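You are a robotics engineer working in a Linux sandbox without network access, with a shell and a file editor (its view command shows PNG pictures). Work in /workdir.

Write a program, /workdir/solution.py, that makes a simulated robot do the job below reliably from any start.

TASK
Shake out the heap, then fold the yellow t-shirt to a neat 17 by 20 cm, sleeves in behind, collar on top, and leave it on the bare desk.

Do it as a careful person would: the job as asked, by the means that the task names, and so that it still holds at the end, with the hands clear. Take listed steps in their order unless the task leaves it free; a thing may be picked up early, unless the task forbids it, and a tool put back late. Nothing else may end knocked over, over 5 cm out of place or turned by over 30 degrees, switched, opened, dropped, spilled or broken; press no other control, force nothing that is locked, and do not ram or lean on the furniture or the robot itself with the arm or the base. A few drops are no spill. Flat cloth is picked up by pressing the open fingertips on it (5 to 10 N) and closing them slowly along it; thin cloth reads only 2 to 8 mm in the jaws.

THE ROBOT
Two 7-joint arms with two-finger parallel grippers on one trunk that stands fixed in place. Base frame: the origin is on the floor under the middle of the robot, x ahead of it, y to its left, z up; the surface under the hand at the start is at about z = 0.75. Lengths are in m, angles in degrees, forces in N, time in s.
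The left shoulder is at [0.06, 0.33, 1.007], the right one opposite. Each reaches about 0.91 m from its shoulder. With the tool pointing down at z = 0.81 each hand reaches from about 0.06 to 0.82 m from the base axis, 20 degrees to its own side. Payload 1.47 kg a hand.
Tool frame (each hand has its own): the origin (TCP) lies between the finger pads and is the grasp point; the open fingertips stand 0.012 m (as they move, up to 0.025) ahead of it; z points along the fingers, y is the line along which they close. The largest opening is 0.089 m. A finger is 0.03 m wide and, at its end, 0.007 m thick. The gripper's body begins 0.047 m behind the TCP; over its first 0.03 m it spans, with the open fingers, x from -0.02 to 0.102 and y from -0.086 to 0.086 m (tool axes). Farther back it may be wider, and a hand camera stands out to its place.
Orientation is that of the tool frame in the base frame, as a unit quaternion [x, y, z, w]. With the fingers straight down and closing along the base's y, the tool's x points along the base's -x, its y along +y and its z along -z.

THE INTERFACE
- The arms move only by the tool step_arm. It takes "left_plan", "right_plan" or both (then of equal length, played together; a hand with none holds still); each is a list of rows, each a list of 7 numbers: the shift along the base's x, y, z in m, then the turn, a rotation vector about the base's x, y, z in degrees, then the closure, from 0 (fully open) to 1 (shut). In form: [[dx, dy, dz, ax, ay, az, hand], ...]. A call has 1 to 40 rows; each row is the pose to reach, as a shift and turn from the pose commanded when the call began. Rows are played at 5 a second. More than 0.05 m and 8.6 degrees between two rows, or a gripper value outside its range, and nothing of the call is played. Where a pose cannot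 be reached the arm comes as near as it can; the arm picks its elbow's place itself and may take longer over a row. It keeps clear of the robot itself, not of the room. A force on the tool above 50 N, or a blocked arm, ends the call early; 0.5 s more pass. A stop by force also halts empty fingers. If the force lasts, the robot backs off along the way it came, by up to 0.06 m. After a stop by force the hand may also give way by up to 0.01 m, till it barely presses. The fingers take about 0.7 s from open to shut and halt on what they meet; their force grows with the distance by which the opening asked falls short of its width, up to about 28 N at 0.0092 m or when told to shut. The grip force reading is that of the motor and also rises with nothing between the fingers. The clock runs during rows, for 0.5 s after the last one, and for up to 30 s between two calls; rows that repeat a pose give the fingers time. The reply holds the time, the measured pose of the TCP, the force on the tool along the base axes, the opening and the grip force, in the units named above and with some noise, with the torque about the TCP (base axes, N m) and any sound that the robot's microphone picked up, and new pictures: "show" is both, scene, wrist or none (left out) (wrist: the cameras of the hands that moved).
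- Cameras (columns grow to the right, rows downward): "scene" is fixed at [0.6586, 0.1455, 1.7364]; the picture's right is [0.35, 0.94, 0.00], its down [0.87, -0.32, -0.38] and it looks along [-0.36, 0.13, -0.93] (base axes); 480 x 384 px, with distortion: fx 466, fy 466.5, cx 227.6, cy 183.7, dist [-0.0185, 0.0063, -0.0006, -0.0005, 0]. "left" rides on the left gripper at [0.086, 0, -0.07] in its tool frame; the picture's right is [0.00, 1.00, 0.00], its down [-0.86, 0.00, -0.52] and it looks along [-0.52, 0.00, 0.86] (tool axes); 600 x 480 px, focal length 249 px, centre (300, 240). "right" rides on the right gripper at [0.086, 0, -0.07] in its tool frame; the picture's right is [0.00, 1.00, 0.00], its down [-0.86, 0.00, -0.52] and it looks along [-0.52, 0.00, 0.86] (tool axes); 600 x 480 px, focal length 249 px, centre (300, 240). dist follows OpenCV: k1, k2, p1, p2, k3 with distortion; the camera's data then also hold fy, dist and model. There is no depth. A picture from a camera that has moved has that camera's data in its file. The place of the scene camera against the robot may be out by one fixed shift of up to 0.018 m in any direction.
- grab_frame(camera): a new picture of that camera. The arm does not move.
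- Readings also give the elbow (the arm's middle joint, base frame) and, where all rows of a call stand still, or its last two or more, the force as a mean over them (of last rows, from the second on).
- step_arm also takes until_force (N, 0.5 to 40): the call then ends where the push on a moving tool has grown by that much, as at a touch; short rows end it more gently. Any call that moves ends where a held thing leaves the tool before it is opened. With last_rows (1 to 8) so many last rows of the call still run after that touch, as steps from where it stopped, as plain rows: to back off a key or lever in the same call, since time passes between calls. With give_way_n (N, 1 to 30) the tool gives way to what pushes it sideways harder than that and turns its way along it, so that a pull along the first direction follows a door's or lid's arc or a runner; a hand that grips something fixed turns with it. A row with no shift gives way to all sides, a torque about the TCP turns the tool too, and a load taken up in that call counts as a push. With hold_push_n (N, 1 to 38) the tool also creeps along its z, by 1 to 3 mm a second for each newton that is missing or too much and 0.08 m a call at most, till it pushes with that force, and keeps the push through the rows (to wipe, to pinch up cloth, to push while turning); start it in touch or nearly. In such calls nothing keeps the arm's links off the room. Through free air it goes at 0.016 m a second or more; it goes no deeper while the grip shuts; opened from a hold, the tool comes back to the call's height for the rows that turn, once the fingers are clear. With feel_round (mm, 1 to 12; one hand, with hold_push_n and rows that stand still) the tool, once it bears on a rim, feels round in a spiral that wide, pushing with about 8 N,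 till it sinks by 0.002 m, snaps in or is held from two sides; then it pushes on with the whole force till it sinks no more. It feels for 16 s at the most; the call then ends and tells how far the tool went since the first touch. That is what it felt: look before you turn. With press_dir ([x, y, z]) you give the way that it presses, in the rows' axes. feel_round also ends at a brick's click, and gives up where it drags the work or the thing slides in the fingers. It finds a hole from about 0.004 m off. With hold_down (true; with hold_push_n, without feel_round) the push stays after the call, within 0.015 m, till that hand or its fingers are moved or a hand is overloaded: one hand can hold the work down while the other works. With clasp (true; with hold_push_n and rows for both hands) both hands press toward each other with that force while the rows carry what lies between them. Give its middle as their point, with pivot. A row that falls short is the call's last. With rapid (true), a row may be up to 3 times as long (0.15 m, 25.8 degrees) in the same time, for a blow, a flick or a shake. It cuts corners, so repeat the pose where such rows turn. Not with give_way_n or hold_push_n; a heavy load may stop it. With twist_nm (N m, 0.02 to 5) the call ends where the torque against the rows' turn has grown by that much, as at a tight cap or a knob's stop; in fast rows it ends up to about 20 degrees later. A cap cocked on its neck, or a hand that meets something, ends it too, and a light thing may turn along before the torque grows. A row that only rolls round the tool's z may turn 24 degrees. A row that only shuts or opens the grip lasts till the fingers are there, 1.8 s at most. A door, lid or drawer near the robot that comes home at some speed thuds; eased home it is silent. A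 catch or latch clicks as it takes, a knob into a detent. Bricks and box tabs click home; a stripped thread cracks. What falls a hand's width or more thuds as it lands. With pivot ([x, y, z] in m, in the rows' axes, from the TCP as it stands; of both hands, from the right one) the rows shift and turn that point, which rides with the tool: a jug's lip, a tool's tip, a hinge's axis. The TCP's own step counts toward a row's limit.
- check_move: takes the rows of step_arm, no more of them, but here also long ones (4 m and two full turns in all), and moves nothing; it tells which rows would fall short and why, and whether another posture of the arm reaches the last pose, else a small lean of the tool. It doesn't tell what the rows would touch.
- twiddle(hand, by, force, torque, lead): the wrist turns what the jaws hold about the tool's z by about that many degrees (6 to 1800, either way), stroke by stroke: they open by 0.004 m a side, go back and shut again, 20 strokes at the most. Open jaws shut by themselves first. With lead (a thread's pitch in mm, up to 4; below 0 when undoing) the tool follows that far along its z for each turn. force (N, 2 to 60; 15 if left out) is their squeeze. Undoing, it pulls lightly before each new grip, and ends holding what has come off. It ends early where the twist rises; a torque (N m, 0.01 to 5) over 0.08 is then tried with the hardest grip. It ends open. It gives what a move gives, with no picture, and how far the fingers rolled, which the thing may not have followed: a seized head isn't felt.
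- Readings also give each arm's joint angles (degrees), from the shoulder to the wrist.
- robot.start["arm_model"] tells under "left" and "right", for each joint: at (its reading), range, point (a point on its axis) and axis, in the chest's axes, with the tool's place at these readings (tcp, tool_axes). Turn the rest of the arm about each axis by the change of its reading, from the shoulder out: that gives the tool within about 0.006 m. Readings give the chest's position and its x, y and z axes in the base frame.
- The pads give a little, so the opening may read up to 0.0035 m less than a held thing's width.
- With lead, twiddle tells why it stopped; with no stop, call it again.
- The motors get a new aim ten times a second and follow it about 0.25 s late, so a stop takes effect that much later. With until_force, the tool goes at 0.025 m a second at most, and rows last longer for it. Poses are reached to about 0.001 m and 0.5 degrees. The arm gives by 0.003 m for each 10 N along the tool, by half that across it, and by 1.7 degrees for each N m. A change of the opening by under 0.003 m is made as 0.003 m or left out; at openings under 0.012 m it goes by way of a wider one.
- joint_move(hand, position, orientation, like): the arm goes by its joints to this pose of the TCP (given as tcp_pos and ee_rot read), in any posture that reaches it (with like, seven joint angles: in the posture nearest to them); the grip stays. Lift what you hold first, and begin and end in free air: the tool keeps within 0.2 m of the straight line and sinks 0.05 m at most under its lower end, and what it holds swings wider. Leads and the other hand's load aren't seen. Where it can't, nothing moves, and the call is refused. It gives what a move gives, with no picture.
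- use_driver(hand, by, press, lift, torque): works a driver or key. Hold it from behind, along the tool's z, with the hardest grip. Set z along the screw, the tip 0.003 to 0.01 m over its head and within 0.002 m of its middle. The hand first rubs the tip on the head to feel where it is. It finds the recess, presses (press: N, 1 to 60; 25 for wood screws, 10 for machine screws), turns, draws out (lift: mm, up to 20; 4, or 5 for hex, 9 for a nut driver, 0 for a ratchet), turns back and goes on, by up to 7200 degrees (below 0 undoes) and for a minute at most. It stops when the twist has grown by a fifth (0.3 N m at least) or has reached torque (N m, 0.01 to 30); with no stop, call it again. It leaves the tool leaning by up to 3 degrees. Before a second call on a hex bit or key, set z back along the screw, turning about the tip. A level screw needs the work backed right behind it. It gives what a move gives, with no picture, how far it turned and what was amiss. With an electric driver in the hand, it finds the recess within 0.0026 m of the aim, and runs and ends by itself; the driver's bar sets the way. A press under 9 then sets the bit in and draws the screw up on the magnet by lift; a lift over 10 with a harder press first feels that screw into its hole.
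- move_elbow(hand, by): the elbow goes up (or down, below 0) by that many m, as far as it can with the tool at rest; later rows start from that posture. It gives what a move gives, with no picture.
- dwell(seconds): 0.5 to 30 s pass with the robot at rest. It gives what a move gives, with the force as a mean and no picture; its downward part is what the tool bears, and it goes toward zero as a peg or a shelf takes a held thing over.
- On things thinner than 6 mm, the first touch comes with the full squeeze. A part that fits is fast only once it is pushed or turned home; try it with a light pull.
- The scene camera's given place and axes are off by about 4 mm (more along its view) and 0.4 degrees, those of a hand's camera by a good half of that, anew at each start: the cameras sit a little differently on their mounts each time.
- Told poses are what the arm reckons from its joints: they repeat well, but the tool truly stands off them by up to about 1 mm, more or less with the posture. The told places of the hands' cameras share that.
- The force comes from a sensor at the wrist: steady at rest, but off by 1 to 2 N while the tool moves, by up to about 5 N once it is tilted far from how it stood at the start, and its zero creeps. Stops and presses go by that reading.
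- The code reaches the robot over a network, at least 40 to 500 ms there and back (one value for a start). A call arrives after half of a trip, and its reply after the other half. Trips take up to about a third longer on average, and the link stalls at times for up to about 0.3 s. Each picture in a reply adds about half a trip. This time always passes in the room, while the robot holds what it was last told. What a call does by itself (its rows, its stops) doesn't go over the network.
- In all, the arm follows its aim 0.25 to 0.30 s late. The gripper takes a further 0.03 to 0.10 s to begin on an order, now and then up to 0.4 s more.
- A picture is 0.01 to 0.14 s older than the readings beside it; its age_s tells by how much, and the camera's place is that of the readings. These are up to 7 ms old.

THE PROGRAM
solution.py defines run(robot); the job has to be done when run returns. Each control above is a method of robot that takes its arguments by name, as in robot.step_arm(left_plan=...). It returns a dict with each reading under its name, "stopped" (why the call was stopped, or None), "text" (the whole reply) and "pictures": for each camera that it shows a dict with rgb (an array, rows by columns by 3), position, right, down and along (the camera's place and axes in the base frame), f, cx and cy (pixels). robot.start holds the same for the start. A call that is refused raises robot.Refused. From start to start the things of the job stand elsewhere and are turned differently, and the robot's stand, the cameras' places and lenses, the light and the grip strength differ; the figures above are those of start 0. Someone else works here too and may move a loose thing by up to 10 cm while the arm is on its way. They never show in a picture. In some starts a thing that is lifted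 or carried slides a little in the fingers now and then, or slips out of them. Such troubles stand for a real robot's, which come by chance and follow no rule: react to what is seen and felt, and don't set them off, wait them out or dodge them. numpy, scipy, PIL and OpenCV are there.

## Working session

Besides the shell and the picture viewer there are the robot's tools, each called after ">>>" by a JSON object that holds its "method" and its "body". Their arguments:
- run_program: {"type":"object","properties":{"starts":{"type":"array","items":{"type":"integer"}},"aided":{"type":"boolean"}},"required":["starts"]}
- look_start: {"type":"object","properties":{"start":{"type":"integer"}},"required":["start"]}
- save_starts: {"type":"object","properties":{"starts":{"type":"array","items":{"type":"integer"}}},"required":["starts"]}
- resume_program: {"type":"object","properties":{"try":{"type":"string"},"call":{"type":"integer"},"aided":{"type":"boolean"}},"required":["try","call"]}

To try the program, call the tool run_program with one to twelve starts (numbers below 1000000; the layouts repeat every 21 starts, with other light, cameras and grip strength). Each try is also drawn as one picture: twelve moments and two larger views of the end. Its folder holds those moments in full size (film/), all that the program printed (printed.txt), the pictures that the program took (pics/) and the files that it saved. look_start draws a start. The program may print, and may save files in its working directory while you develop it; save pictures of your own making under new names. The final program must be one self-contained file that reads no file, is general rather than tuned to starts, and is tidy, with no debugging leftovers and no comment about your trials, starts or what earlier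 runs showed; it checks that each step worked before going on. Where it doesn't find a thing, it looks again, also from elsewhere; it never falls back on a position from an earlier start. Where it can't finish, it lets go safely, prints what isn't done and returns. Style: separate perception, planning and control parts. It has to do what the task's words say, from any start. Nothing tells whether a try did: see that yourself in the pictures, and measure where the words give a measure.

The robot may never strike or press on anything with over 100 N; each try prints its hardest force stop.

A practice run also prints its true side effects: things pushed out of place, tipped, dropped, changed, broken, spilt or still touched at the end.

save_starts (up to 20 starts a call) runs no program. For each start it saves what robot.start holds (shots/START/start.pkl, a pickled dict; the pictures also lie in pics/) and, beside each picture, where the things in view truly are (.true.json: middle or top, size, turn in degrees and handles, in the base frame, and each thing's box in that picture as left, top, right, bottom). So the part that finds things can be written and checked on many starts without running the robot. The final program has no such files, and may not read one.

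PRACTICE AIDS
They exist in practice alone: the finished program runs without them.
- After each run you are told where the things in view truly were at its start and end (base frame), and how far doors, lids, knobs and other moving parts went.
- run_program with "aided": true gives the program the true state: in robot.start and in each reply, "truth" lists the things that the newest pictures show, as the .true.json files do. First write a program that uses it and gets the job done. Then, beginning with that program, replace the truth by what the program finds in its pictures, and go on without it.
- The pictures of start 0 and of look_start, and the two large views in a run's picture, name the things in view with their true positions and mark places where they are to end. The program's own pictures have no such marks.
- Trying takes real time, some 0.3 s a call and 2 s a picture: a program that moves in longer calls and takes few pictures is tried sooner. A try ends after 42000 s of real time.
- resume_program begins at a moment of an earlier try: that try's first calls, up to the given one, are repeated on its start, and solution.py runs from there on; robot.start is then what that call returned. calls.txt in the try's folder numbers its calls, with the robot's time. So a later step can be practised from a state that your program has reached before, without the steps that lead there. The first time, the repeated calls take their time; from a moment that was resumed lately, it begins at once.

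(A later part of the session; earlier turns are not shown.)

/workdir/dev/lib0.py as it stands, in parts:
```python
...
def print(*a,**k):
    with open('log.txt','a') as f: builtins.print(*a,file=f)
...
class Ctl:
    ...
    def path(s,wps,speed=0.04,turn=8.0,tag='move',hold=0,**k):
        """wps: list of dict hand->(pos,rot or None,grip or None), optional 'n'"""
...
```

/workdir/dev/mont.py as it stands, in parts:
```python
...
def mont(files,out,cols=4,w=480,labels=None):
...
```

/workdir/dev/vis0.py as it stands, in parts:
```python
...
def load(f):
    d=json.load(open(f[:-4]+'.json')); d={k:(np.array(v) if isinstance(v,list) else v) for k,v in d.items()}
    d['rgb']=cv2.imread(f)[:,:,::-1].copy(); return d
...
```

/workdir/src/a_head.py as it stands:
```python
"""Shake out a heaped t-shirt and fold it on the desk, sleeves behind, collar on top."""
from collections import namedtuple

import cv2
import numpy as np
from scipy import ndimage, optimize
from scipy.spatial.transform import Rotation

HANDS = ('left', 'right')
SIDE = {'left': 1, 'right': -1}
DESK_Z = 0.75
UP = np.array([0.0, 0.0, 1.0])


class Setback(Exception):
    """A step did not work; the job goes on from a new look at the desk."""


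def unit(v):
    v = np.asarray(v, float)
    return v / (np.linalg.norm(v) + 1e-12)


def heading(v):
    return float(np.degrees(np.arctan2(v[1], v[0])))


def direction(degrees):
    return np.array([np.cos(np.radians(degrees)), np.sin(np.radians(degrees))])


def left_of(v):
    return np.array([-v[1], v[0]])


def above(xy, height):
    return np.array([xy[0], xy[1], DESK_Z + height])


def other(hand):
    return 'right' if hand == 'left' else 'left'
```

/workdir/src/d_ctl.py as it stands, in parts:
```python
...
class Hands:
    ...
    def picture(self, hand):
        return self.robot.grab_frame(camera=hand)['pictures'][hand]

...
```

View /workdir/dev/m1.png

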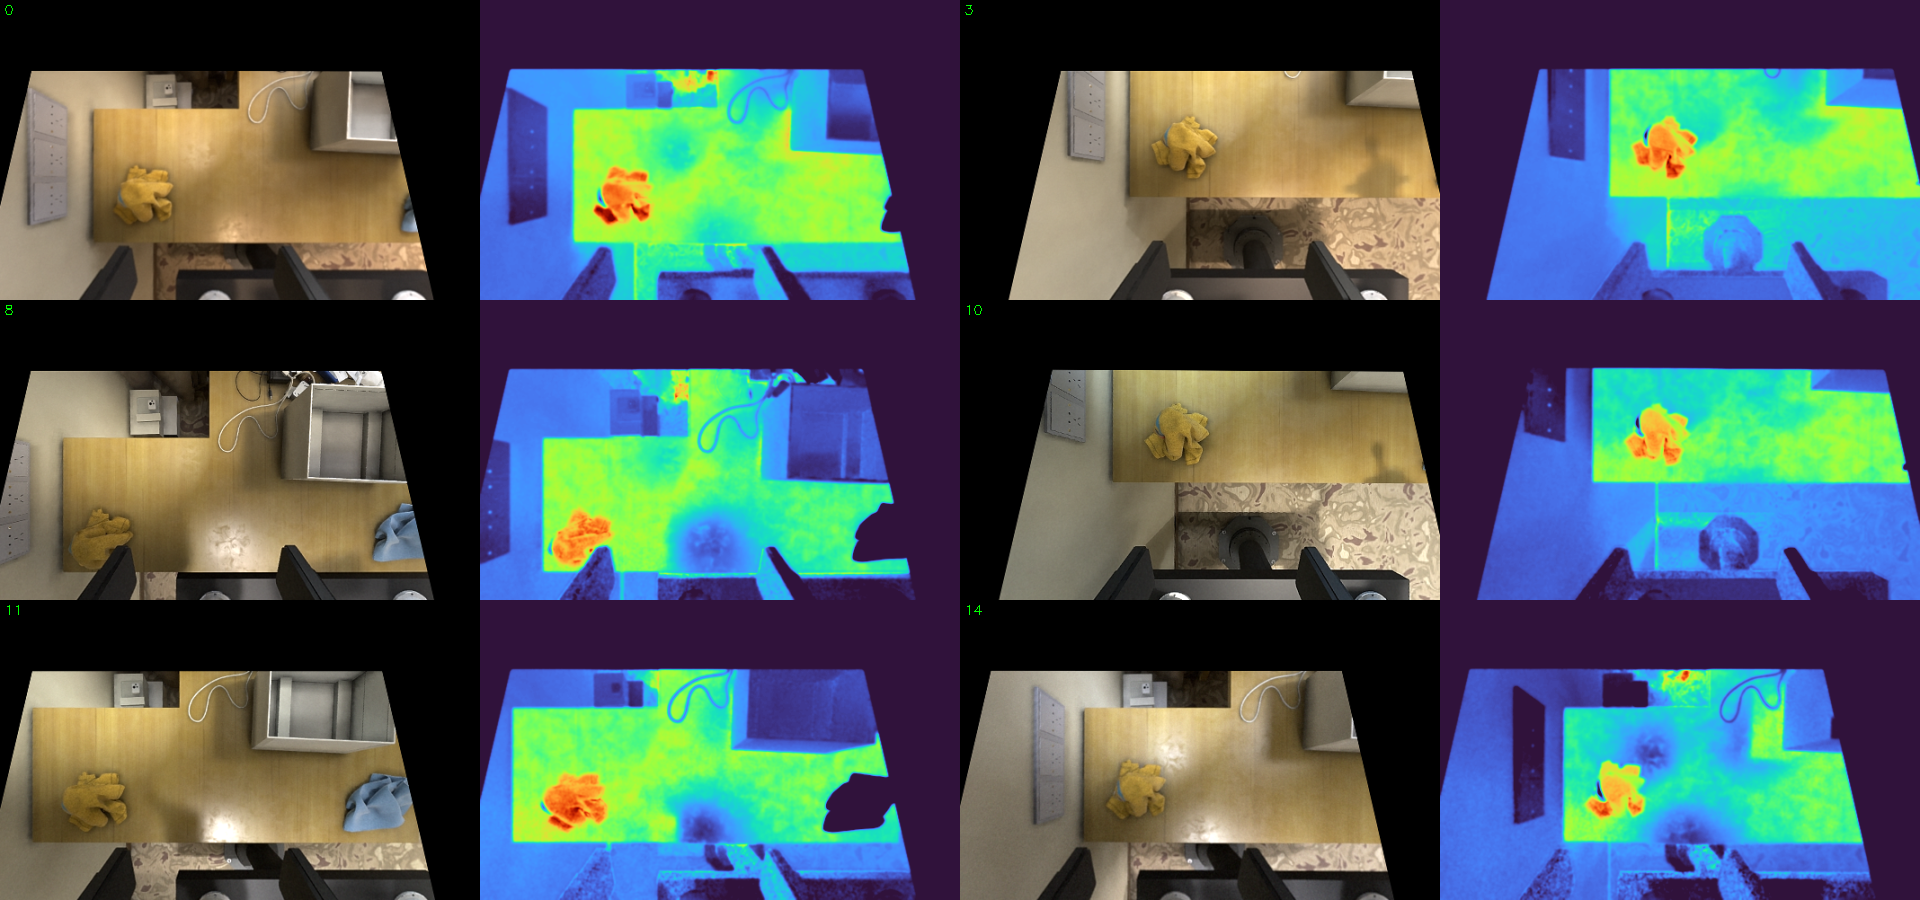

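```bash
cd /workdir; cat > src/b_see.py <<'E'


# ---------------------------------------------------------------- perception

CELL = 0.002                    # the top view's grid: rows run along x, columns along y
GRID_CORNER = np.array([0.1, -0.6])
GRID_SHAPE = (500, 850)
OWN_GRIPPER = np.array([(0, 330), (110, 330), (165, 262), (215, 262), (215, 395), (385, 395), (385, 262),
                        (435, 262), (490, 330), (600, 330), (600, 480), (0, 480)])


def to_cell(xy):
    return (np.asarray(xy)[..., :2] - GRID_CORNER) / CELL


def to_desk(cell):
    return np.asarray(cell) * CELL + GRID_CORNER


def disc(radius):
    size = 2 * int(round(radius / CELL)) + 1
    return cv2.getStructuringElement(cv2.MORPH_ELLIPSE, (size, size))


def morph(mask, operation, radius):
    return cv2.morphologyEx(mask.astype(np.uint8), operation, disc(radius)) > 0


def largest(mask):
    labels, count = ndimage.label(mask)
    return labels == 1 + np.argmax(np.bincount(labels.ravel())[1:]) if count else mask


def pixel_of(picture, points):
    rays = points - picture['position']
    depth = np.maximum(rays @ picture['along'], 1e-3)
    return (picture['cx'] + picture['f'] * (rays @ picture['right']) / depth,
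            picture['cy'] + picture['f'] * (rays @ picture['down']) / depth)


class TopView:
    """A hand camera's picture laid onto the plane of the desk, as colour ratios that shade barely changes."""

    def __init__(self, picture, height=0.003):
        cells = to_desk(np.moveaxis(np.indices(GRID_SHAPE), 0, -1))
        points = np.dstack([cells, np.full(GRID_SHAPE, DESK_Z + height)])
        columns, rows = (c.astype(np.float32) for c in pixel_of(picture, points))
        clear = np.ones(picture['rgb'].shape[:2], np.uint8)
        cv2.fillPoly(clear, [OWN_GRIPPER], 0)
        self.seen = morph(cv2.remap(clear, columns, rows, cv2.INTER_NEAREST), cv2.MORPH_ERODE, 0.006)
        self.rgb = cv2.remap(np.ascontiguousarray(picture['rgb']), columns, rows, cv2.INTER_LINEAR)
        red, green, blue = np.log(cv2.GaussianBlur(self.rgb.astype(np.float32), (0, 0), 1.0) + 3).transpose(2, 0, 1)
        self.yellow = (red + green) / 2 - blue
        self.redness = red - green
        self.light = green
        self.camera = np.array(picture['position'])


class Cloth:
    """The shirt's outline and print in one top view."""

    def __init__(self, mask, printed):
        self.mask = mask
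        self.area = mask.sum() * CELL ** 2
        self.points = to_desk(np.argwhere(mask))
        self.centre = self.points.mean(0)
        self.print_area = printed.sum() * CELL ** 2
        self.printed = printed
        contour = max(cv2.findContours(mask.astype(np.uint8), cv2.RETR_EXTERNAL, cv2.CHAIN_APPROX_NONE)[0], key=len)
        self.outline = to_desk(contour[:, 0, ::-1])

    def covers(self, xy):
        cell = np.clip(np.round(to_cell(xy)).astype(int), 0, np.array(GRID_SHAPE) - 1)
        return self.mask[cell[..., 0], cell[..., 1]]


def find_cloth(view, region=None):
    """The shirt is the large patch that is a good deal yellower than the wood round it."""
    region = view.seen if region is None else view.seen & region
    if not region.any():
        return None
    region = region & (view.light > np.percentile(view.light[region], 75) - 1.4)
    yellow = np.where(region, view.yellow, -1).astype(np.float32)
    solid = cv2.erode(cv2.GaussianBlur(yellow, (0, 0), 1.5), disc(0.012))
    peak = np.sort(solid, axis=None)[-int(0.0015 / CELL ** 2)]
    core = largest(morph(yellow > peak - 0.12, cv2.MORPH_OPEN, 0.004))
    if not core.any():
        return None
    level = np.median(yellow[core])
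    distance = ndimage.distance_transform_edt(~core) * CELL
    around = yellow[region & (distance > 0.02) & (distance < 0.15) & (yellow < level - 0.15)]
    if around.size < 500:
        return None
    wood = np.percentile(around, 75)
    if level - wood < 0.2:
        return None
    plain = morph(yellow > wood + 0.55 * (level - wood), cv2.MORPH_OPEN, 0.004)
    labels, _ = ndimage.label(morph(plain, cv2.MORPH_DILATE, 0.004))
    plain &= labels == np.bincount(labels[core]).argmax()
    redness = np.median(view.redness[plain])
    coloured = (view.yellow < wood - 0.3) | (view.redness > redness + 0.25)
    hull = ndimage.binary_fill_holes(morph(plain, cv2.MORPH_CLOSE, 0.02))
    inked = coloured & hull & ~plain
    mask = ndimage.binary_fill_holes(morph(plain | (morph(inked, cv2.MORPH_DILATE, 0.006) & hull),
                                           cv2.MORPH_CLOSE, 0.003))
    printed = mask & ((view.redness < redness - 0.3) | (view.redness > redness + 0.25))
    return Cloth(largest(mask), morph(printed, cv2.MORPH_OPEN, 0.002)) if plain.sum() * CELL ** 2 > 0.006 else None


def first_edge(views, start, axis, sign, band):
    """Goes from a point along x (axis 0) or y (axis 1) to the first straight edge that runs through a band."""
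    low, high = np.clip(np.round((np.array(band) - GRID_CORNER[1 - axis]) / CELL).astype(int), 0, None)
    strength = np.zeros(GRID_SHAPE[axis])
    for view in views:
        seen = np.moveaxis(morph(view.seen, cv2.MORPH_ERODE, 0.008), axis, 0)[:, low:high]
        drop = -sign * np.moveaxis(ndimage.gaussian_filter1d(view.yellow, 1.5, axis, order=1), axis, 0)[:, low:high]
        rows = np.flatnonzero(seen.mean(1) > 0.5)
        falls = np.ma.median(np.ma.array(drop[rows], mask=~seen[rows]), axis=1)
        strength[rows] = np.maximum(strength[rows], falls)
    ahead = np.arange(int(to_cell(start)[axis]), GRID_SHAPE[axis] if sign > 0 else -1, sign)
    strong = np.flatnonzero(strength[ahead] > 0.022)
    if not strong.size:
        return None
    near = ahead[strong[0]:strong[0] + 6]
    return GRID_CORNER[axis] + CELL * near[np.argmax(strength[near])]


class Desk:
    """The desk's edges, and how far each place is from the things that stand on it or from the wall at its end."""

    def __init__(self, views, near, far, left):
        self.near, self.far, self.left = near, far, left
        x, y = np.moveaxis(to_desk(np.moveaxis(np.indices(GRID_SHAPE), 0, -1)), -1, 0)
        self.top = (x > near + 0.004) & (x < far - 0.004) & (y < left - 0.004)
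        self.surround = (x > near - 0.03) & (x < far + 0.02) & (y < left)
        bare = np.zeros(GRID_SHAPE, bool)
        for view in views:
            top = self.top & view.seen
            wood = top & (view.yellow > np.percentile(view.yellow[top], 60) - 0.12)
            even = top & (ndimage.gaussian_gradient_magnitude(view.yellow, 2) < 0.014)
            labels, count = ndimage.label(morph(even, cv2.MORPH_OPEN, 0.006))
            share = ndimage.mean(wood, labels, np.arange(count + 1))
            bare |= wood | ((share > 0.3)[labels] & (labels > 0))
        strip = (x > near + 0.004) & (x < far - 0.004)
        self.things = morph(strip & ~bare, cv2.MORPH_OPEN, 0.03)
        self.things |= self.things[int(to_cell((far - 0.03, 0))[0])] & (x >= far - 0.03)
        self.things |= y > left
        self._clearance = ndimage.distance_transform_edt(~self.things) * CELL

    def clearance(self, xy):
        cell = np.clip(np.round(to_cell(xy)).astype(int), 0, np.array(GRID_SHAPE) - 1)
        return self._clearance[cell[..., 0], cell[..., 1]]


def find_edges(views, cloth):
    """The desk's near, far and left edge round the shirt; None for one that is not in view."""
    x, y = cloth.centre
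    near = first_edge(views, (x, y), 0, -1, (y - 0.3, y + 0.1))
    far = first_edge(views, (x, y), 0, 1, (y - 0.2, y + 0.1))
    left = first_edge(views, (x, y), 1, 1, (near or x - 0.1, far or x + 0.25))
    return near, far, left
E
cat > dev/t_see.py <<'E'
import sys,glob,time; sys.path.insert(0,'dev')
from vis0 import load; from mont import mont
exec(open('src/a_head.py').read()+open('src/b_see.py').read())
def show(view,masks,box=None):
    im=view.rgb[:,:,::-1].astype(np.float32); im=np.clip(im*235/np.percentile(im,99.7),0,255).astype(np.uint8).copy()
    for m,c in masks:
        cs,_=cv2.findContours(m.astype(np.uint8),cv2.RETR_LIST,cv2.CHAIN_APPROX_NONE); cv2.drawContours(im,cs,-1,c,1)
    if box is not None:
        a,b=to_cell(box[0]).astype(int),to_cell(box[1]).astype(int); im=im[max(0,a[0]):b[0],max(0,a[1]):b[1]]
    return im[::-1,::-1].copy()
if __name__=='__main__':
  ims=[];L=[]
  for s in [0,3,5,7,8,10,11,13,14,15,17,20]:
    fs=sorted(glob.glob(f'runs/009_start{s}/pics/*left.png'))[1:]
    t=time.time(); V=[TopView(load(f)) for f in fs]; c=find_cloth(V[0])
    e=find_edges(V,c); print(s,c.centre.round(3),round(c.area,4),c.print_area,[x and round(x,3) for x in e],round(time.time()-t,2))
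    D=Desk(V,e[0],e[1] or e[0]+0.44,e[2])
    ims.append(show(V[0],[(c.mask,(255,0,255)),(D.things,(0,0,255)),(D.top,(0,255,0))])); L.append(str(s))
  mont(ims,'dev/m1.png',3,600,L)
E
python3 dev/t_see.py
```

```text
0 [0.441 0.575] 0.0229 0.0 [np.float64(0.196), np.float64(0.738), np.float64(0.738)] 0.14
3 [0.604 0.298] 0.0246 0.0 [np.float64(0.446), np.float64(0.888), np.float64(0.482)] 0.14
5 [0.399 0.737] 0.027 0.0 [np.float64(0.244), np.float64(0.688), np.float64(0.888)] 0.12
7 [0.548 0.557] 0.0226 0.0 [np.float64(0.392), np.float64(0.838), np.float64(0.738)] 0.11
8 [0.325 0.731] 0.0131 0.0 [None, np.float64(0.64), np.float64(0.84)] 0.11Traceback (most recent call last):
  File "/workdir/dev/t_see.py", line 17, in <module>
    D=Desk(V,e[0],e[1] or e[0]+0.44,e[2])
  File "<string>", line 175, in __init__
TypeError: unsupported operand type(s) for +: 'NoneType' and 'float'
```

View /workdir/dev/m1.png

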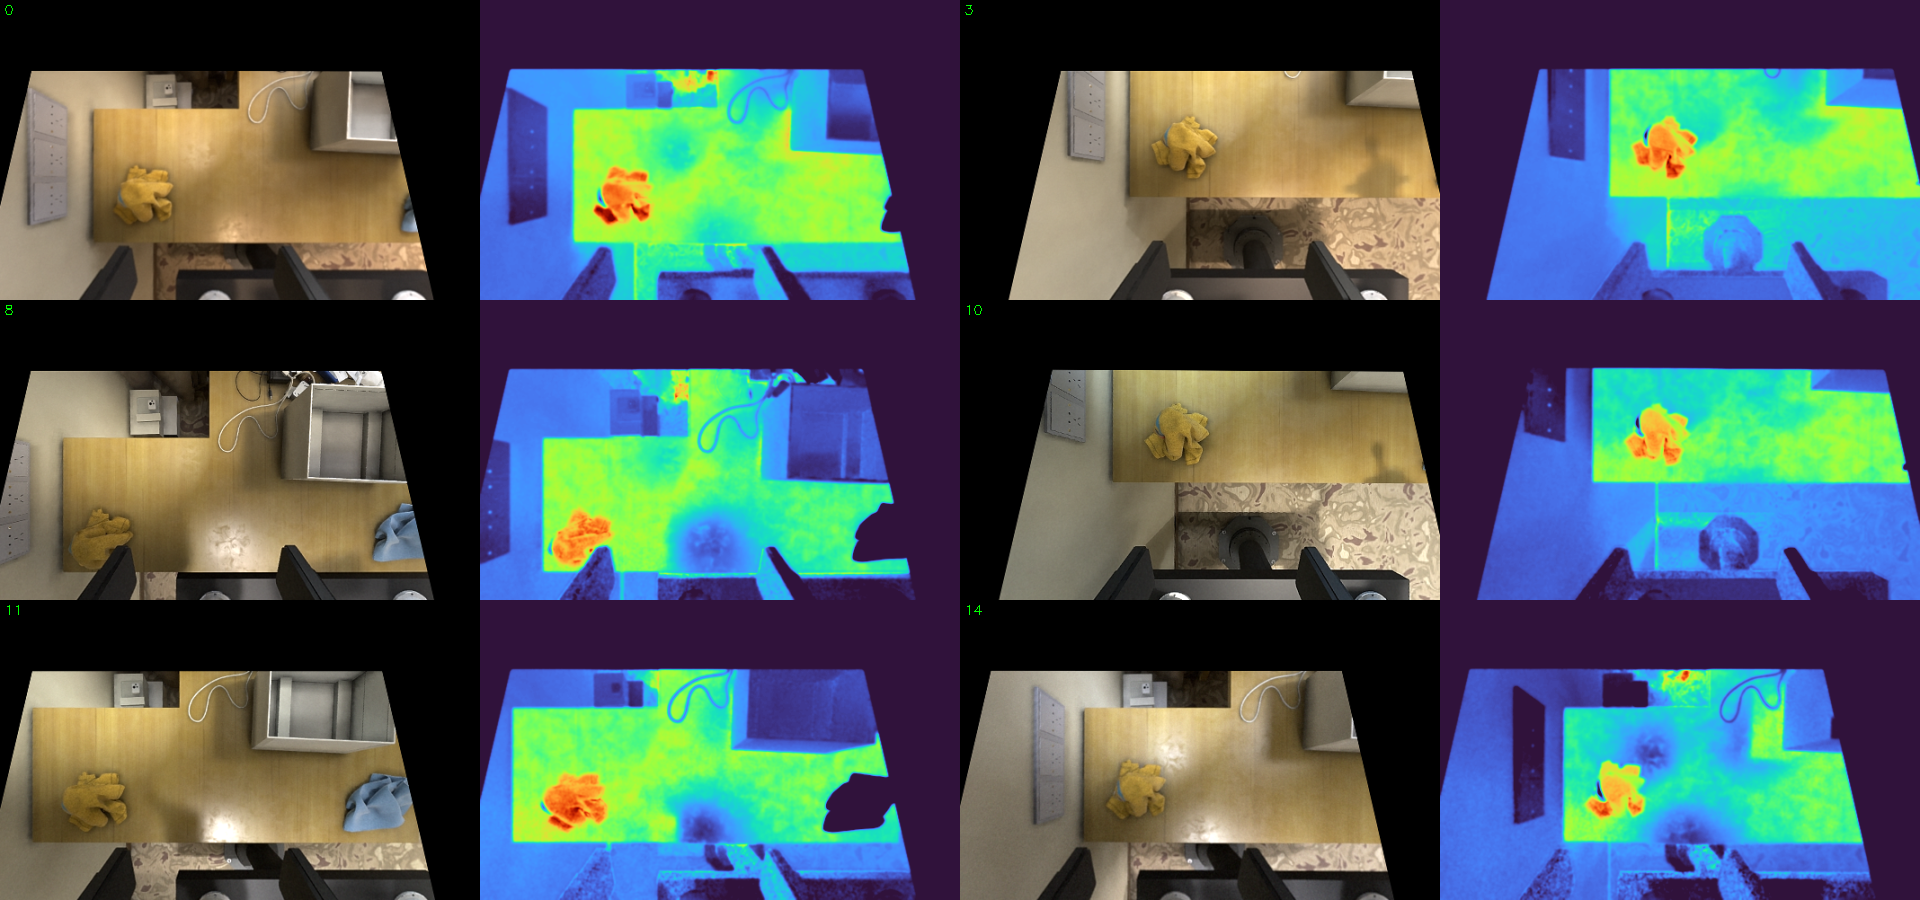

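```bash
cd /workdir; python3 - <<'E'
s=open('src/b_see.py').read()
a=s.index("def first_edge"); b=s.index("class Desk")
s=s[:a]+'''def first_edge(views, start, axis, sign, band):
    """Goes from a point along x (axis 0) or y (axis 1) to the first straight edge that runs through a band."""
    low, high = np.clip(np.round((np.array(band) - GRID_CORNER[1 - axis]) / CELL).astype(int), 0, None)
    strength = np.zeros(GRID_SHAPE[axis])
    for view in views:
        seen = np.moveaxis(morph(view.seen, cv2.MORPH_ERODE, 0.008), axis, 0)[:, low:high]
        change = sum(weight * np.abs(ndimage.gaussian_filter(channel, 1.5, order=(1 - axis, axis)))
                     for weight, channel in ((1, view.yellow), (1, view.redness), (0.5, view.light)))
        change = np.moveaxis(change, axis, 0)[:, low:high]
        rows = np.flatnonzero(seen.mean(1) > 0.5)
        median = np.ma.median(np.ma.array(change[rows], mask=~seen[rows]), axis=1)
        strength[rows] = np.maximum(strength[rows], median)
    ahead = np.arange(int(to_cell(start)[axis]), GRID_SHAPE[axis] if sign > 0 else -1, sign)
    strong = np.flatnonzero(strength[ahead] > 0.03)
    if not strong.size:
        return None
    near = ahead[strong[0]:strong[0] + 6]
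    first_edge.dbg=(strength[ahead[:max(1,strong[0]-3)]].max(),strength[near].max())
    return float(GRID_CORNER[axis] + CELL * near[np.argmax(strength[near])])


'''+s[b:]
open('src/b_see.py','w').write(s)
s=open('dev/t_see.py').read()
s=s.replace("    D=Desk(V,e[0],e[1] or e[0]+0.44,e[2])","""    x,y=c.centre
    for a in ((0,-1,(y-.3,y+.1)),(0,1,(y-.2,y+.1)),(1,1,(x-.1,x+.25))):
        first_edge(V,(x,y),*a); print('    ',np.round(first_edge.dbg,3),end='')
    print()
    D=Desk(V,e[0] or 0.2,e[1] or e[0]+0.44,e[2])""")
open('dev/t_see.py','w').write(s)
E
python3 dev/t_see.py
```

```text
0 [0.441 0.575] 0.0229 0.0 [0.37, 0.738, 0.738] 0.2
     [0.022 0.03 ]     [0.027 0.13 ]     [0.015 0.113]
3 [0.604 0.298] 0.0246 0.0 [0.444, 0.888, 0.484] 0.19
     [0.013 0.08 ]     [0.02  0.127]     [0.015 0.119]
5 [0.399 0.737] 0.027 0.0 [0.33, 0.688, 0.886] 0.17
     [0.022 0.033]     [0.026 0.125]     [0.017 0.124]
7 [0.548 0.557] 0.0226 0.0 [0.392, 0.838, 0.738] 0.19
     [0.017 0.096]     [0.027 0.154]     [0.02  0.128]
8 [0.325 0.731] 0.0131 0.0 [0.318, 0.332, 0.788] 0.17
     [0.028 0.033]     [0.028 0.03 ]     [0.014 0.119]
10 [0.636 0.333] 0.0216 1.9999999999999998e-05 [0.492, None, 0.54] 0.17
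     [0.012 0.105]     [0.012 0.105]     [0.02  0.134]
11 [0.427 0.733] 0.0287 0.0 [0.364, 0.742, 0.942] 0.19
     [0.023 0.033]     [0.024 0.131]     [0.014 0.122]
13 [0.511 0.605] 0.0243 0.0 [0.342, 0.786, 0.786] 0.18
     [0.011 0.084]     [0.026 0.134]     [0.012 0.119]
14 [0.457 0.463] 0.023 3.2e-05 [0.292, 0.742, 0.636] 0.17
     [0.015 0.092]     [0.025 0.144]     [0.018 0.122]
15 [0.531 0.453] 0.025 0.0 [0.344, 0.592, 0.592] 0.17
     [0.015 0.166]     [0.018 0.031]     [0.013 0.131]
17 [0.598 0.42 ] 0.0223 5.6e-05 [0.44, 0.884, 0.584] 0.17
     [0.014 0.087]     [0.022 0.118]     [0.016 0.124]
20 [0.632 0.356] 0.0252 0.0 [0.442, 0.89, 0.484] 0.17
     [0.019 0.088]     [0.023 0.121]     [0.018 0.12 ]
```

View /workdir/dev/m1.png

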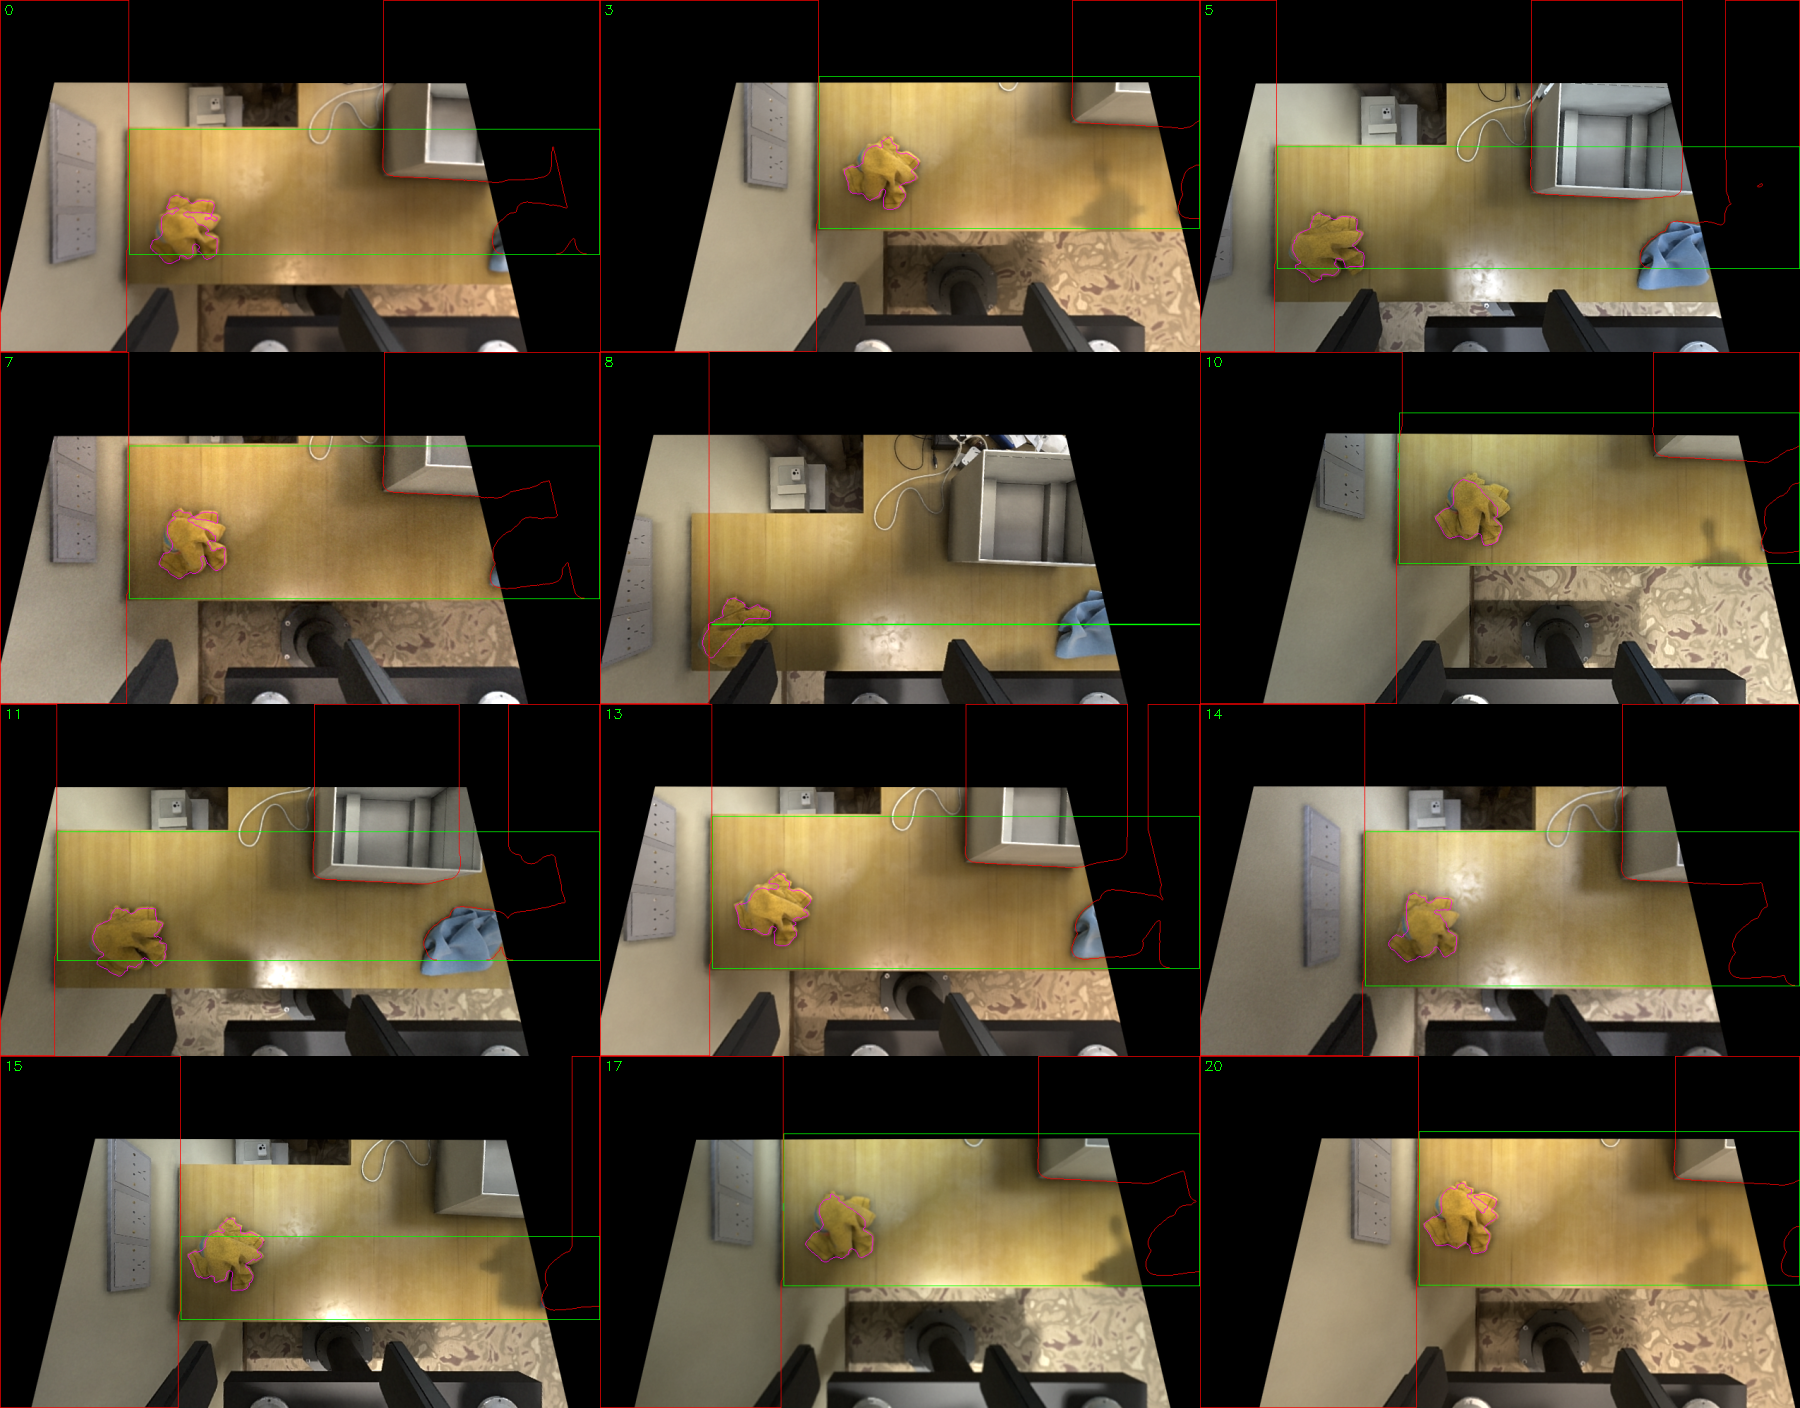

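```bash
cd /workdir; python3 - <<'E'
s=open('src/b_see.py').read()
s=s.replace("def first_edge(views, start, axis, sign, band):\n    \"\"\"Goes from a point along","def first_edge(views, cloth, axis, sign, band):\n    \"\"\"Goes from the shirt along")
s=s.replace("    strength = np.zeros(GRID_SHAPE[axis])\n","    strength = np.zeros(GRID_SHAPE[axis])\n    hidden = np.moveaxis(morph(cloth.mask, cv2.MORPH_DILATE, 0.03), axis, 0)[:, low:high]\n")
s=s.replace("cv2.MORPH_ERODE, 0.008), axis, 0)[:, low:high]","cv2.MORPH_ERODE, 0.008), axis, 0)[:, low:high] & ~hidden")
s=s.replace("seen.mean(1) > 0.5","seen.sum(1) * CELL > 0.08").replace("int(to_cell(start)[axis])","int(to_cell(cloth.centre)[axis])").replace("strength[ahead] > 0.03","strength[ahead] > 0.045")
s=s.replace("first_edge(views, (x, y),","first_edge(views, cloth,")
a=s.index("    plain = morph(yellow > wood + 0.55"); b=s.index("    redness = np.median")
s=s[:a]+'''    for _ in range(3):
        plain = morph(yellow > wood + 0.5 * (level - wood), cv2.MORPH_OPEN, 0.004)
        labels, _ = ndimage.label(morph(plain, cv2.MORPH_DILATE, 0.004))
        plain &= labels == np.bincount(labels[core]).argmax()
        distance = ndimage.distance_transform_edt(~plain) * CELL
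        ring = region & (distance > 0.008) & (distance < 0.05)
        if not plain.any() or not ring.any():
            return None
        level, wood = np.percentile(yellow[plain], 25), np.percentile(yellow[ring], 70)
    find_cloth.dbg=np.percentile(yellow[plain], [5,25,50,95]).round(2),np.percentile(yellow[ring], [30,70,95,99]).round(2)
'''+s[b:]
open('src/b_see.py','w').write(s)
s=open('dev/t_see.py').read()
s=s[:s.index("if __name__")]+'''if __name__=='__main__':
  ims=[];L=[]
  for s in [0,3,5,7,8,10,11,13,14,15,17,20]:
    fs=sorted(glob.glob(f'runs/009_start{s}/pics/*left.png'))[1:]
    V=[TopView(load(f)) for f in fs]; c=find_cloth(V[0])
    e=find_edges(V,c); print(s,*find_cloth.dbg,[x and round(x,3) for x in e],end='')
    x,y=c.centre
    for a in ((0,-1,(y-.3,y+.1)),(0,1,(y-.2,y+.1)),(1,1,(x-.1,x+.25))):
        first_edge(V,c,*a); print('  ',np.round(first_edge.dbg,3),end='')
    print()
    ims.append(show(V[0],[(c.mask,(255,0,255))],(c.centre-[.14,.18],c.centre+[.14,.18]))); L.append(str(s))
  for s in [211, 253, 295, 337, 379, 421]:
   for f in [sorted(glob.glob(f'runs/008_start{s}/pics/*left.png'))[i] for i in (1,3)]:
    V=TopView(load(f)); c=find_cloth(V)
    if c is None: print(f,'none'); continue
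    print(s,*find_cloth.dbg,c.print_area)
    ims.append(show(V,[(c.mask,(255,0,255)),(c.printed,(0,255,0))],(c.centre-[.21,.27],c.centre+[.21,.27]))); L.append(str(s))
  mont(ims,'dev/m1.png',6,300,L)
'''
open('dev/t_see.py','w').write(s)
E
python3 dev/t_see.py
```

```text
0 [0.85 0.94 1.03 1.3 ] [0.66 0.7  0.74 0.76] [0.29, 0.738, 0.738]   [0.008 0.081]   [0.015 0.13 ]   [0.012 0.113]
3 [0.84 0.93 1.   1.17] [0.56 0.69 0.74 0.75] [0.444, 0.888, 0.484]   [0.007 0.08 ]   [0.009 0.127]   [0.013 0.119]
5 [0.76 0.85 0.9  1.  ] [0.56 0.6  0.63 0.65] [0.242, 0.688, 0.886]   [0.009 0.156]   [0.01  0.125]   [0.012 0.124]
7 [0.87 0.97 1.04 1.24] [0.64 0.7  0.75 0.79] [0.392, 0.838, 0.738]   [0.01  0.096]   [0.013 0.154]   [0.018 0.128]
8 [0.85 0.93 0.99 1.1 ] [0.65 0.68 0.71 0.73] [0.266, 0.64, 0.84]   [0.034 0.087]   [0.01 0.12]   [0.014 0.119]
10 [0.81 0.89 0.94 1.07] [0.5  0.65 0.77 0.91] [0.492, None, 0.54]   [0.009 0.105]   [0.009 0.105]   [0.012 0.134]
11 [0.88 0.96 1.02 1.19] [0.64 0.7  0.77 0.8 ] [0.292, 0.742, 0.942]   [0.011 0.136]   [0.01  0.131]   [0.021 0.122]
13 [0.82 0.9  0.97 1.13] [0.58 0.68 0.72 0.74] [0.342, 0.786, 0.786]   [0.008 0.084]   [0.009 0.134]   [0.011 0.119]
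14 [0.68 0.78 0.87 1.07] [0.38 0.52 0.64 0.67] [0.292, 0.742, 0.636]   [0.014 0.092]   [0.016 0.144]   [0.013 0.122]
15 [0.75 0.83 0.9  1.05] [0.45 0.6  0.7  0.73] [0.344, 0.79, 0.592]   [0.014 0.166]   [0.014 0.132]   [0.011 0.132]
17 [0.79 0.89 0.93 1.08] [0.49 0.63 0.74 0.88] [0.44, 0.884, 0.584]   [0.011 0.087]   [0.022 0.118]   [0.012 0.124]
20 [0.88 0.98 1.05 1.2 ] [0.57 0.71 0.79 0.81] [0.442, 0.89, 0.484]   [0.018 0.088]   [0.007 0.122]   [0.013 0.123]
211 [0.84 0.95 0.99 1.1 ] [0.47 0.57 0.66 0.69] 0.001264
211 [0.84 0.97 1.   1.07] [0.43 0.52 0.62 0.65] 0.00047999999999999996
253 [0.77 0.89 0.93 1.  ] [0.36 0.5  0.6  0.62] 0.000992
253 [0.76 0.88 0.93 1.11] [0.32 0.47 0.59 0.63] 0.0011639999999999999
295 [0.76 0.87 0.91 0.98] [0.43 0.53 0.59 0.6 ] 0.0006
295 [0.74 0.84 0.88 1.03] [0.49 0.56 0.59 0.6 ] 0.0
337 [0.79 0.89 0.93 0.99] [0.4  0.53 0.62 0.64] 0.000696
337 [0.81 0.9  0.94 1.1 ] [0.36 0.52 0.62 0.65] 0.0
379 [0.76 0.85 0.88 0.94] [0.37 0.48 0.57 0.59] 0.000516
379 [0.75 0.85 0.89 0.97] [0.34 0.46 0.56 0.6 ] 0.00011999999999999999
421 [0.84 0.94 0.98 1.07] [0.45 0.58 0.66 0.69] 0.000968
421 [0.83 0.94 0.98 1.11] [0.33 0.58 0.67 0.69] 0.0012
```

View /workdir/dev/m1.png

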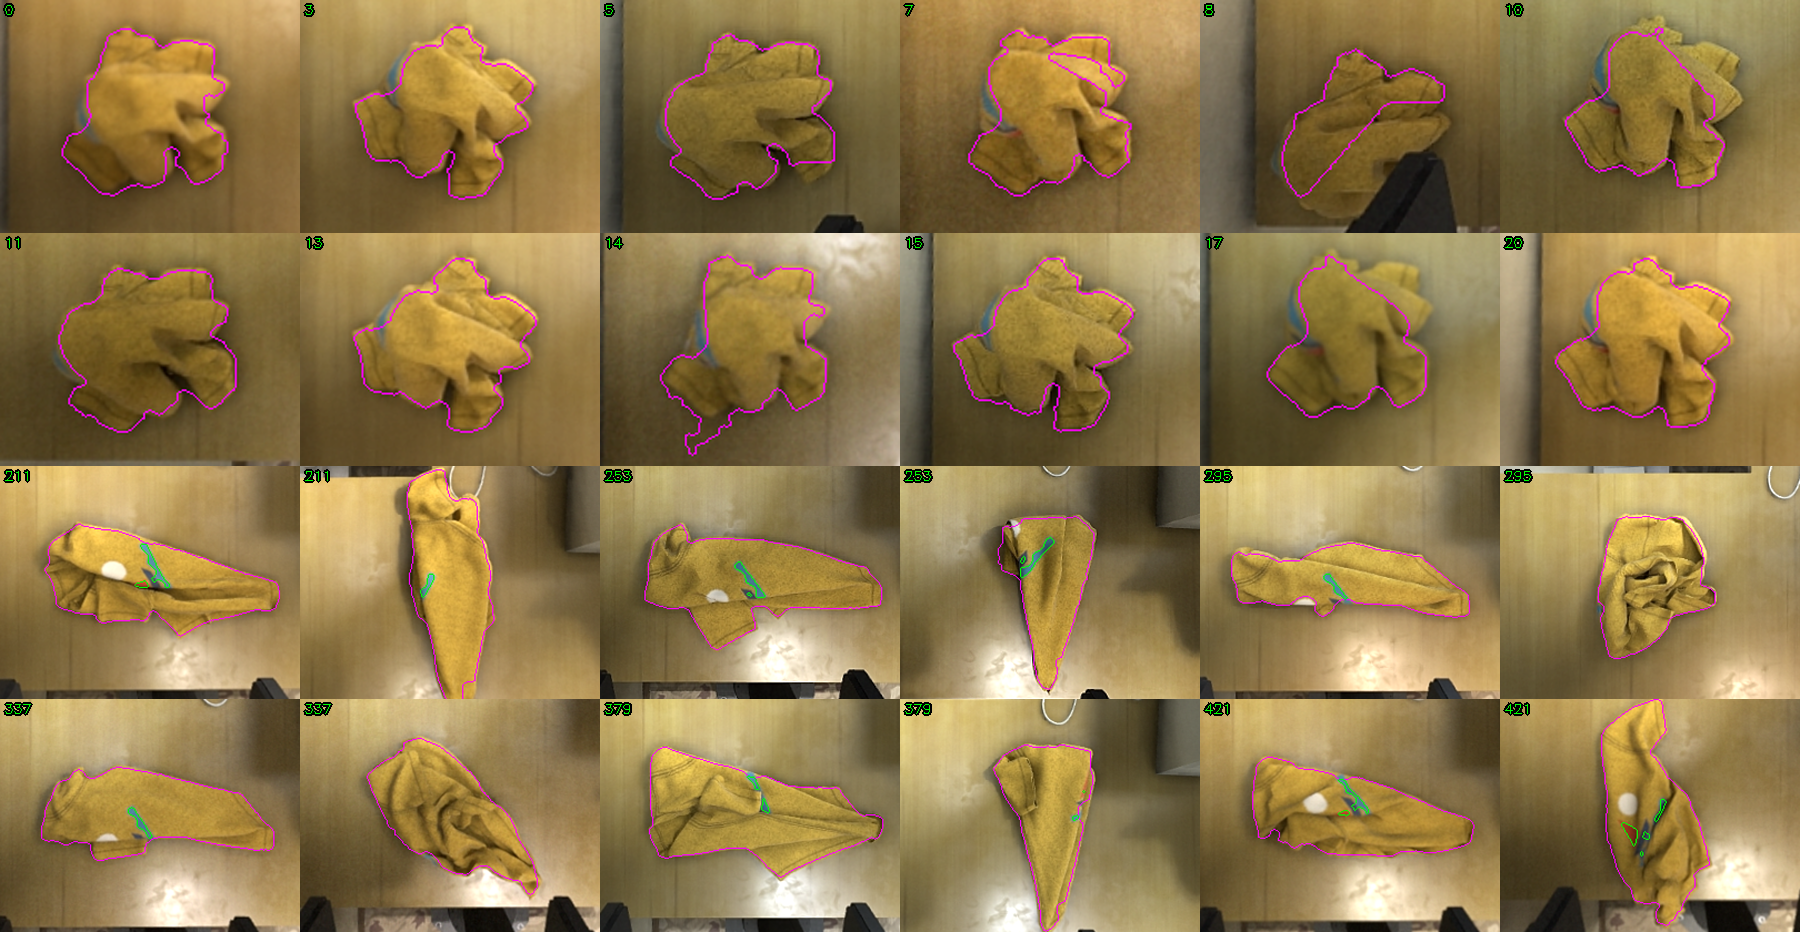

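```bash
cd /workdir; python3 - <<'E'
s=open('src/b_see.py').read()
a=s.index("    for _ in range(3):"); b=s.index("    redness = np.median")
s=s[:a]+'''    threshold = wood + 0.6 * (level - wood)
    for _ in range(4):
        plain = morph(yellow > threshold, cv2.MORPH_OPEN, 0.004)
        labels, _ = ndimage.label(morph(plain, cv2.MORPH_DILATE, 0.004))
        plain &= labels == np.bincount(labels[core]).argmax()
        if not plain.any():
            return None
        bare = region & ~ndimage.binary_fill_holes(morph(plain, cv2.MORPH_DILATE, 0.006))
        local_wood = local_mean(np.maximum(yellow, wood - 0.15), bare, 0.025, wood)
        threshold = local_wood + max(0.13, 0.42 * np.median((yellow - local_wood)[plain]))
    find_cloth.dbg=np.percentile((yellow-local_wood)[plain], [5,25,50,95]).round(2),np.percentile((yellow-local_wood)[bare&morph(plain,cv2.MORPH_DILATE,.05)], [30,70,95,99]).round(2)
'''+s[b:]
s=s.replace('''def pixel_of(''','''def local_mean(values, where, radius, default):
    def blur(image):
        small = cv2.resize(image.astype(np.float32), None, fx=0.2, fy=0.2, interpolation=cv2.INTER_AREA)
        return cv2.resize(cv2.GaussianBlur(small, (0, 0), 0.2 * radius / CELL), GRID_SHAPE[::-1])
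    return (blur(values * where) + 0.01 * default) / (blur(where) + 0.01)


def pixel_of(''')
open('src/b_see.py','w').write(s)
E
python3 dev/t_see.py | cut -c1-70
```

```text
0 [0.15 0.22 0.31 0.61] [-0.01  0.02  0.05  0.09] [0.29, 0.738, 0.738]
3 [0.2  0.28 0.37 0.51] [-0.02  0.01  0.04  0.06] [0.444, 0.888, 0.484
5 [0.16 0.24 0.3  0.39] [-0.01  0.02  0.07  0.1 ] [0.242, 0.688, 0.886
7 [0.19 0.29 0.37 0.56] [-0.01  0.02  0.05  0.09] [0.392, 0.84, 0.738]
8 [0.18 0.27 0.33 0.43] [-0.01  0.02  0.08  0.11] [0.266, 0.64, 0.84] 
10 [0.18 0.26 0.34 0.48] [-0.02  0.02  0.11  0.27] [0.492, None, 0.54]
11 [0.19 0.29 0.35 0.49] [-0.01  0.02  0.07  0.1 ] [0.292, 0.742, 0.94
13 [0.17 0.25 0.33 0.47] [-0.01  0.01  0.03  0.05] [0.342, 0.786, 0.78
14 [0.23 0.34 0.44 0.56] [-0.03  0.02  0.05  0.09] [0.292, 0.742, 0.63
15 [0.19 0.29 0.36 0.49] [-0.03  0.01  0.06  0.11] [0.344, 0.79, 0.592
17 [0.22 0.33 0.42 0.53] [-0.02  0.02  0.05  0.08] [0.44, 0.886, 0.584
20 [0.22 0.33 0.41 0.54] [-0.03  0.01  0.07  0.11] [0.442, 0.89, 0.484
211 [0.28 0.4  0.46 0.58] [-0.03  0.    0.04  0.06] 0.001264
211 [0.31 0.45 0.49 0.59] [-0.05  0.01  0.05  0.08] 0.0004799999999999
253 [0.28 0.4  0.45 0.58] [-0.05  0.    0.04  0.06] 0.000988
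253 [0.31 0.44 0.51 0.67] [-0.08  0.    0.06  0.1 ] 0.00116
295 [0.26 0.38 0.44 0.53] [-0.01  0.01  0.04  0.05] 0.00062
295 [0.2  0.32 0.36 0.55] [-0.01  0.01  0.04  0.06] 0.0
337 [0.28 0.39 0.45 0.54] [-0.05  0.    0.04  0.06] 0.000696
337 [0.3  0.39 0.45 0.65] [-0.07 -0.    0.04  0.06] 0.0
379 [0.28 0.38 0.42 0.51] [-0.04  0.    0.03  0.05] 0.000536
379 [0.29 0.42 0.46 0.53] [-0.06  0.    0.05  0.08] 0.0001319999999999
421 [0.27 0.4  0.45 0.55] [-0.05  0.    0.04  0.07] 0.000992
421 [0.25 0.37 0.42 0.58] [-0.14 -0.    0.04  0.07] 0.0012
```

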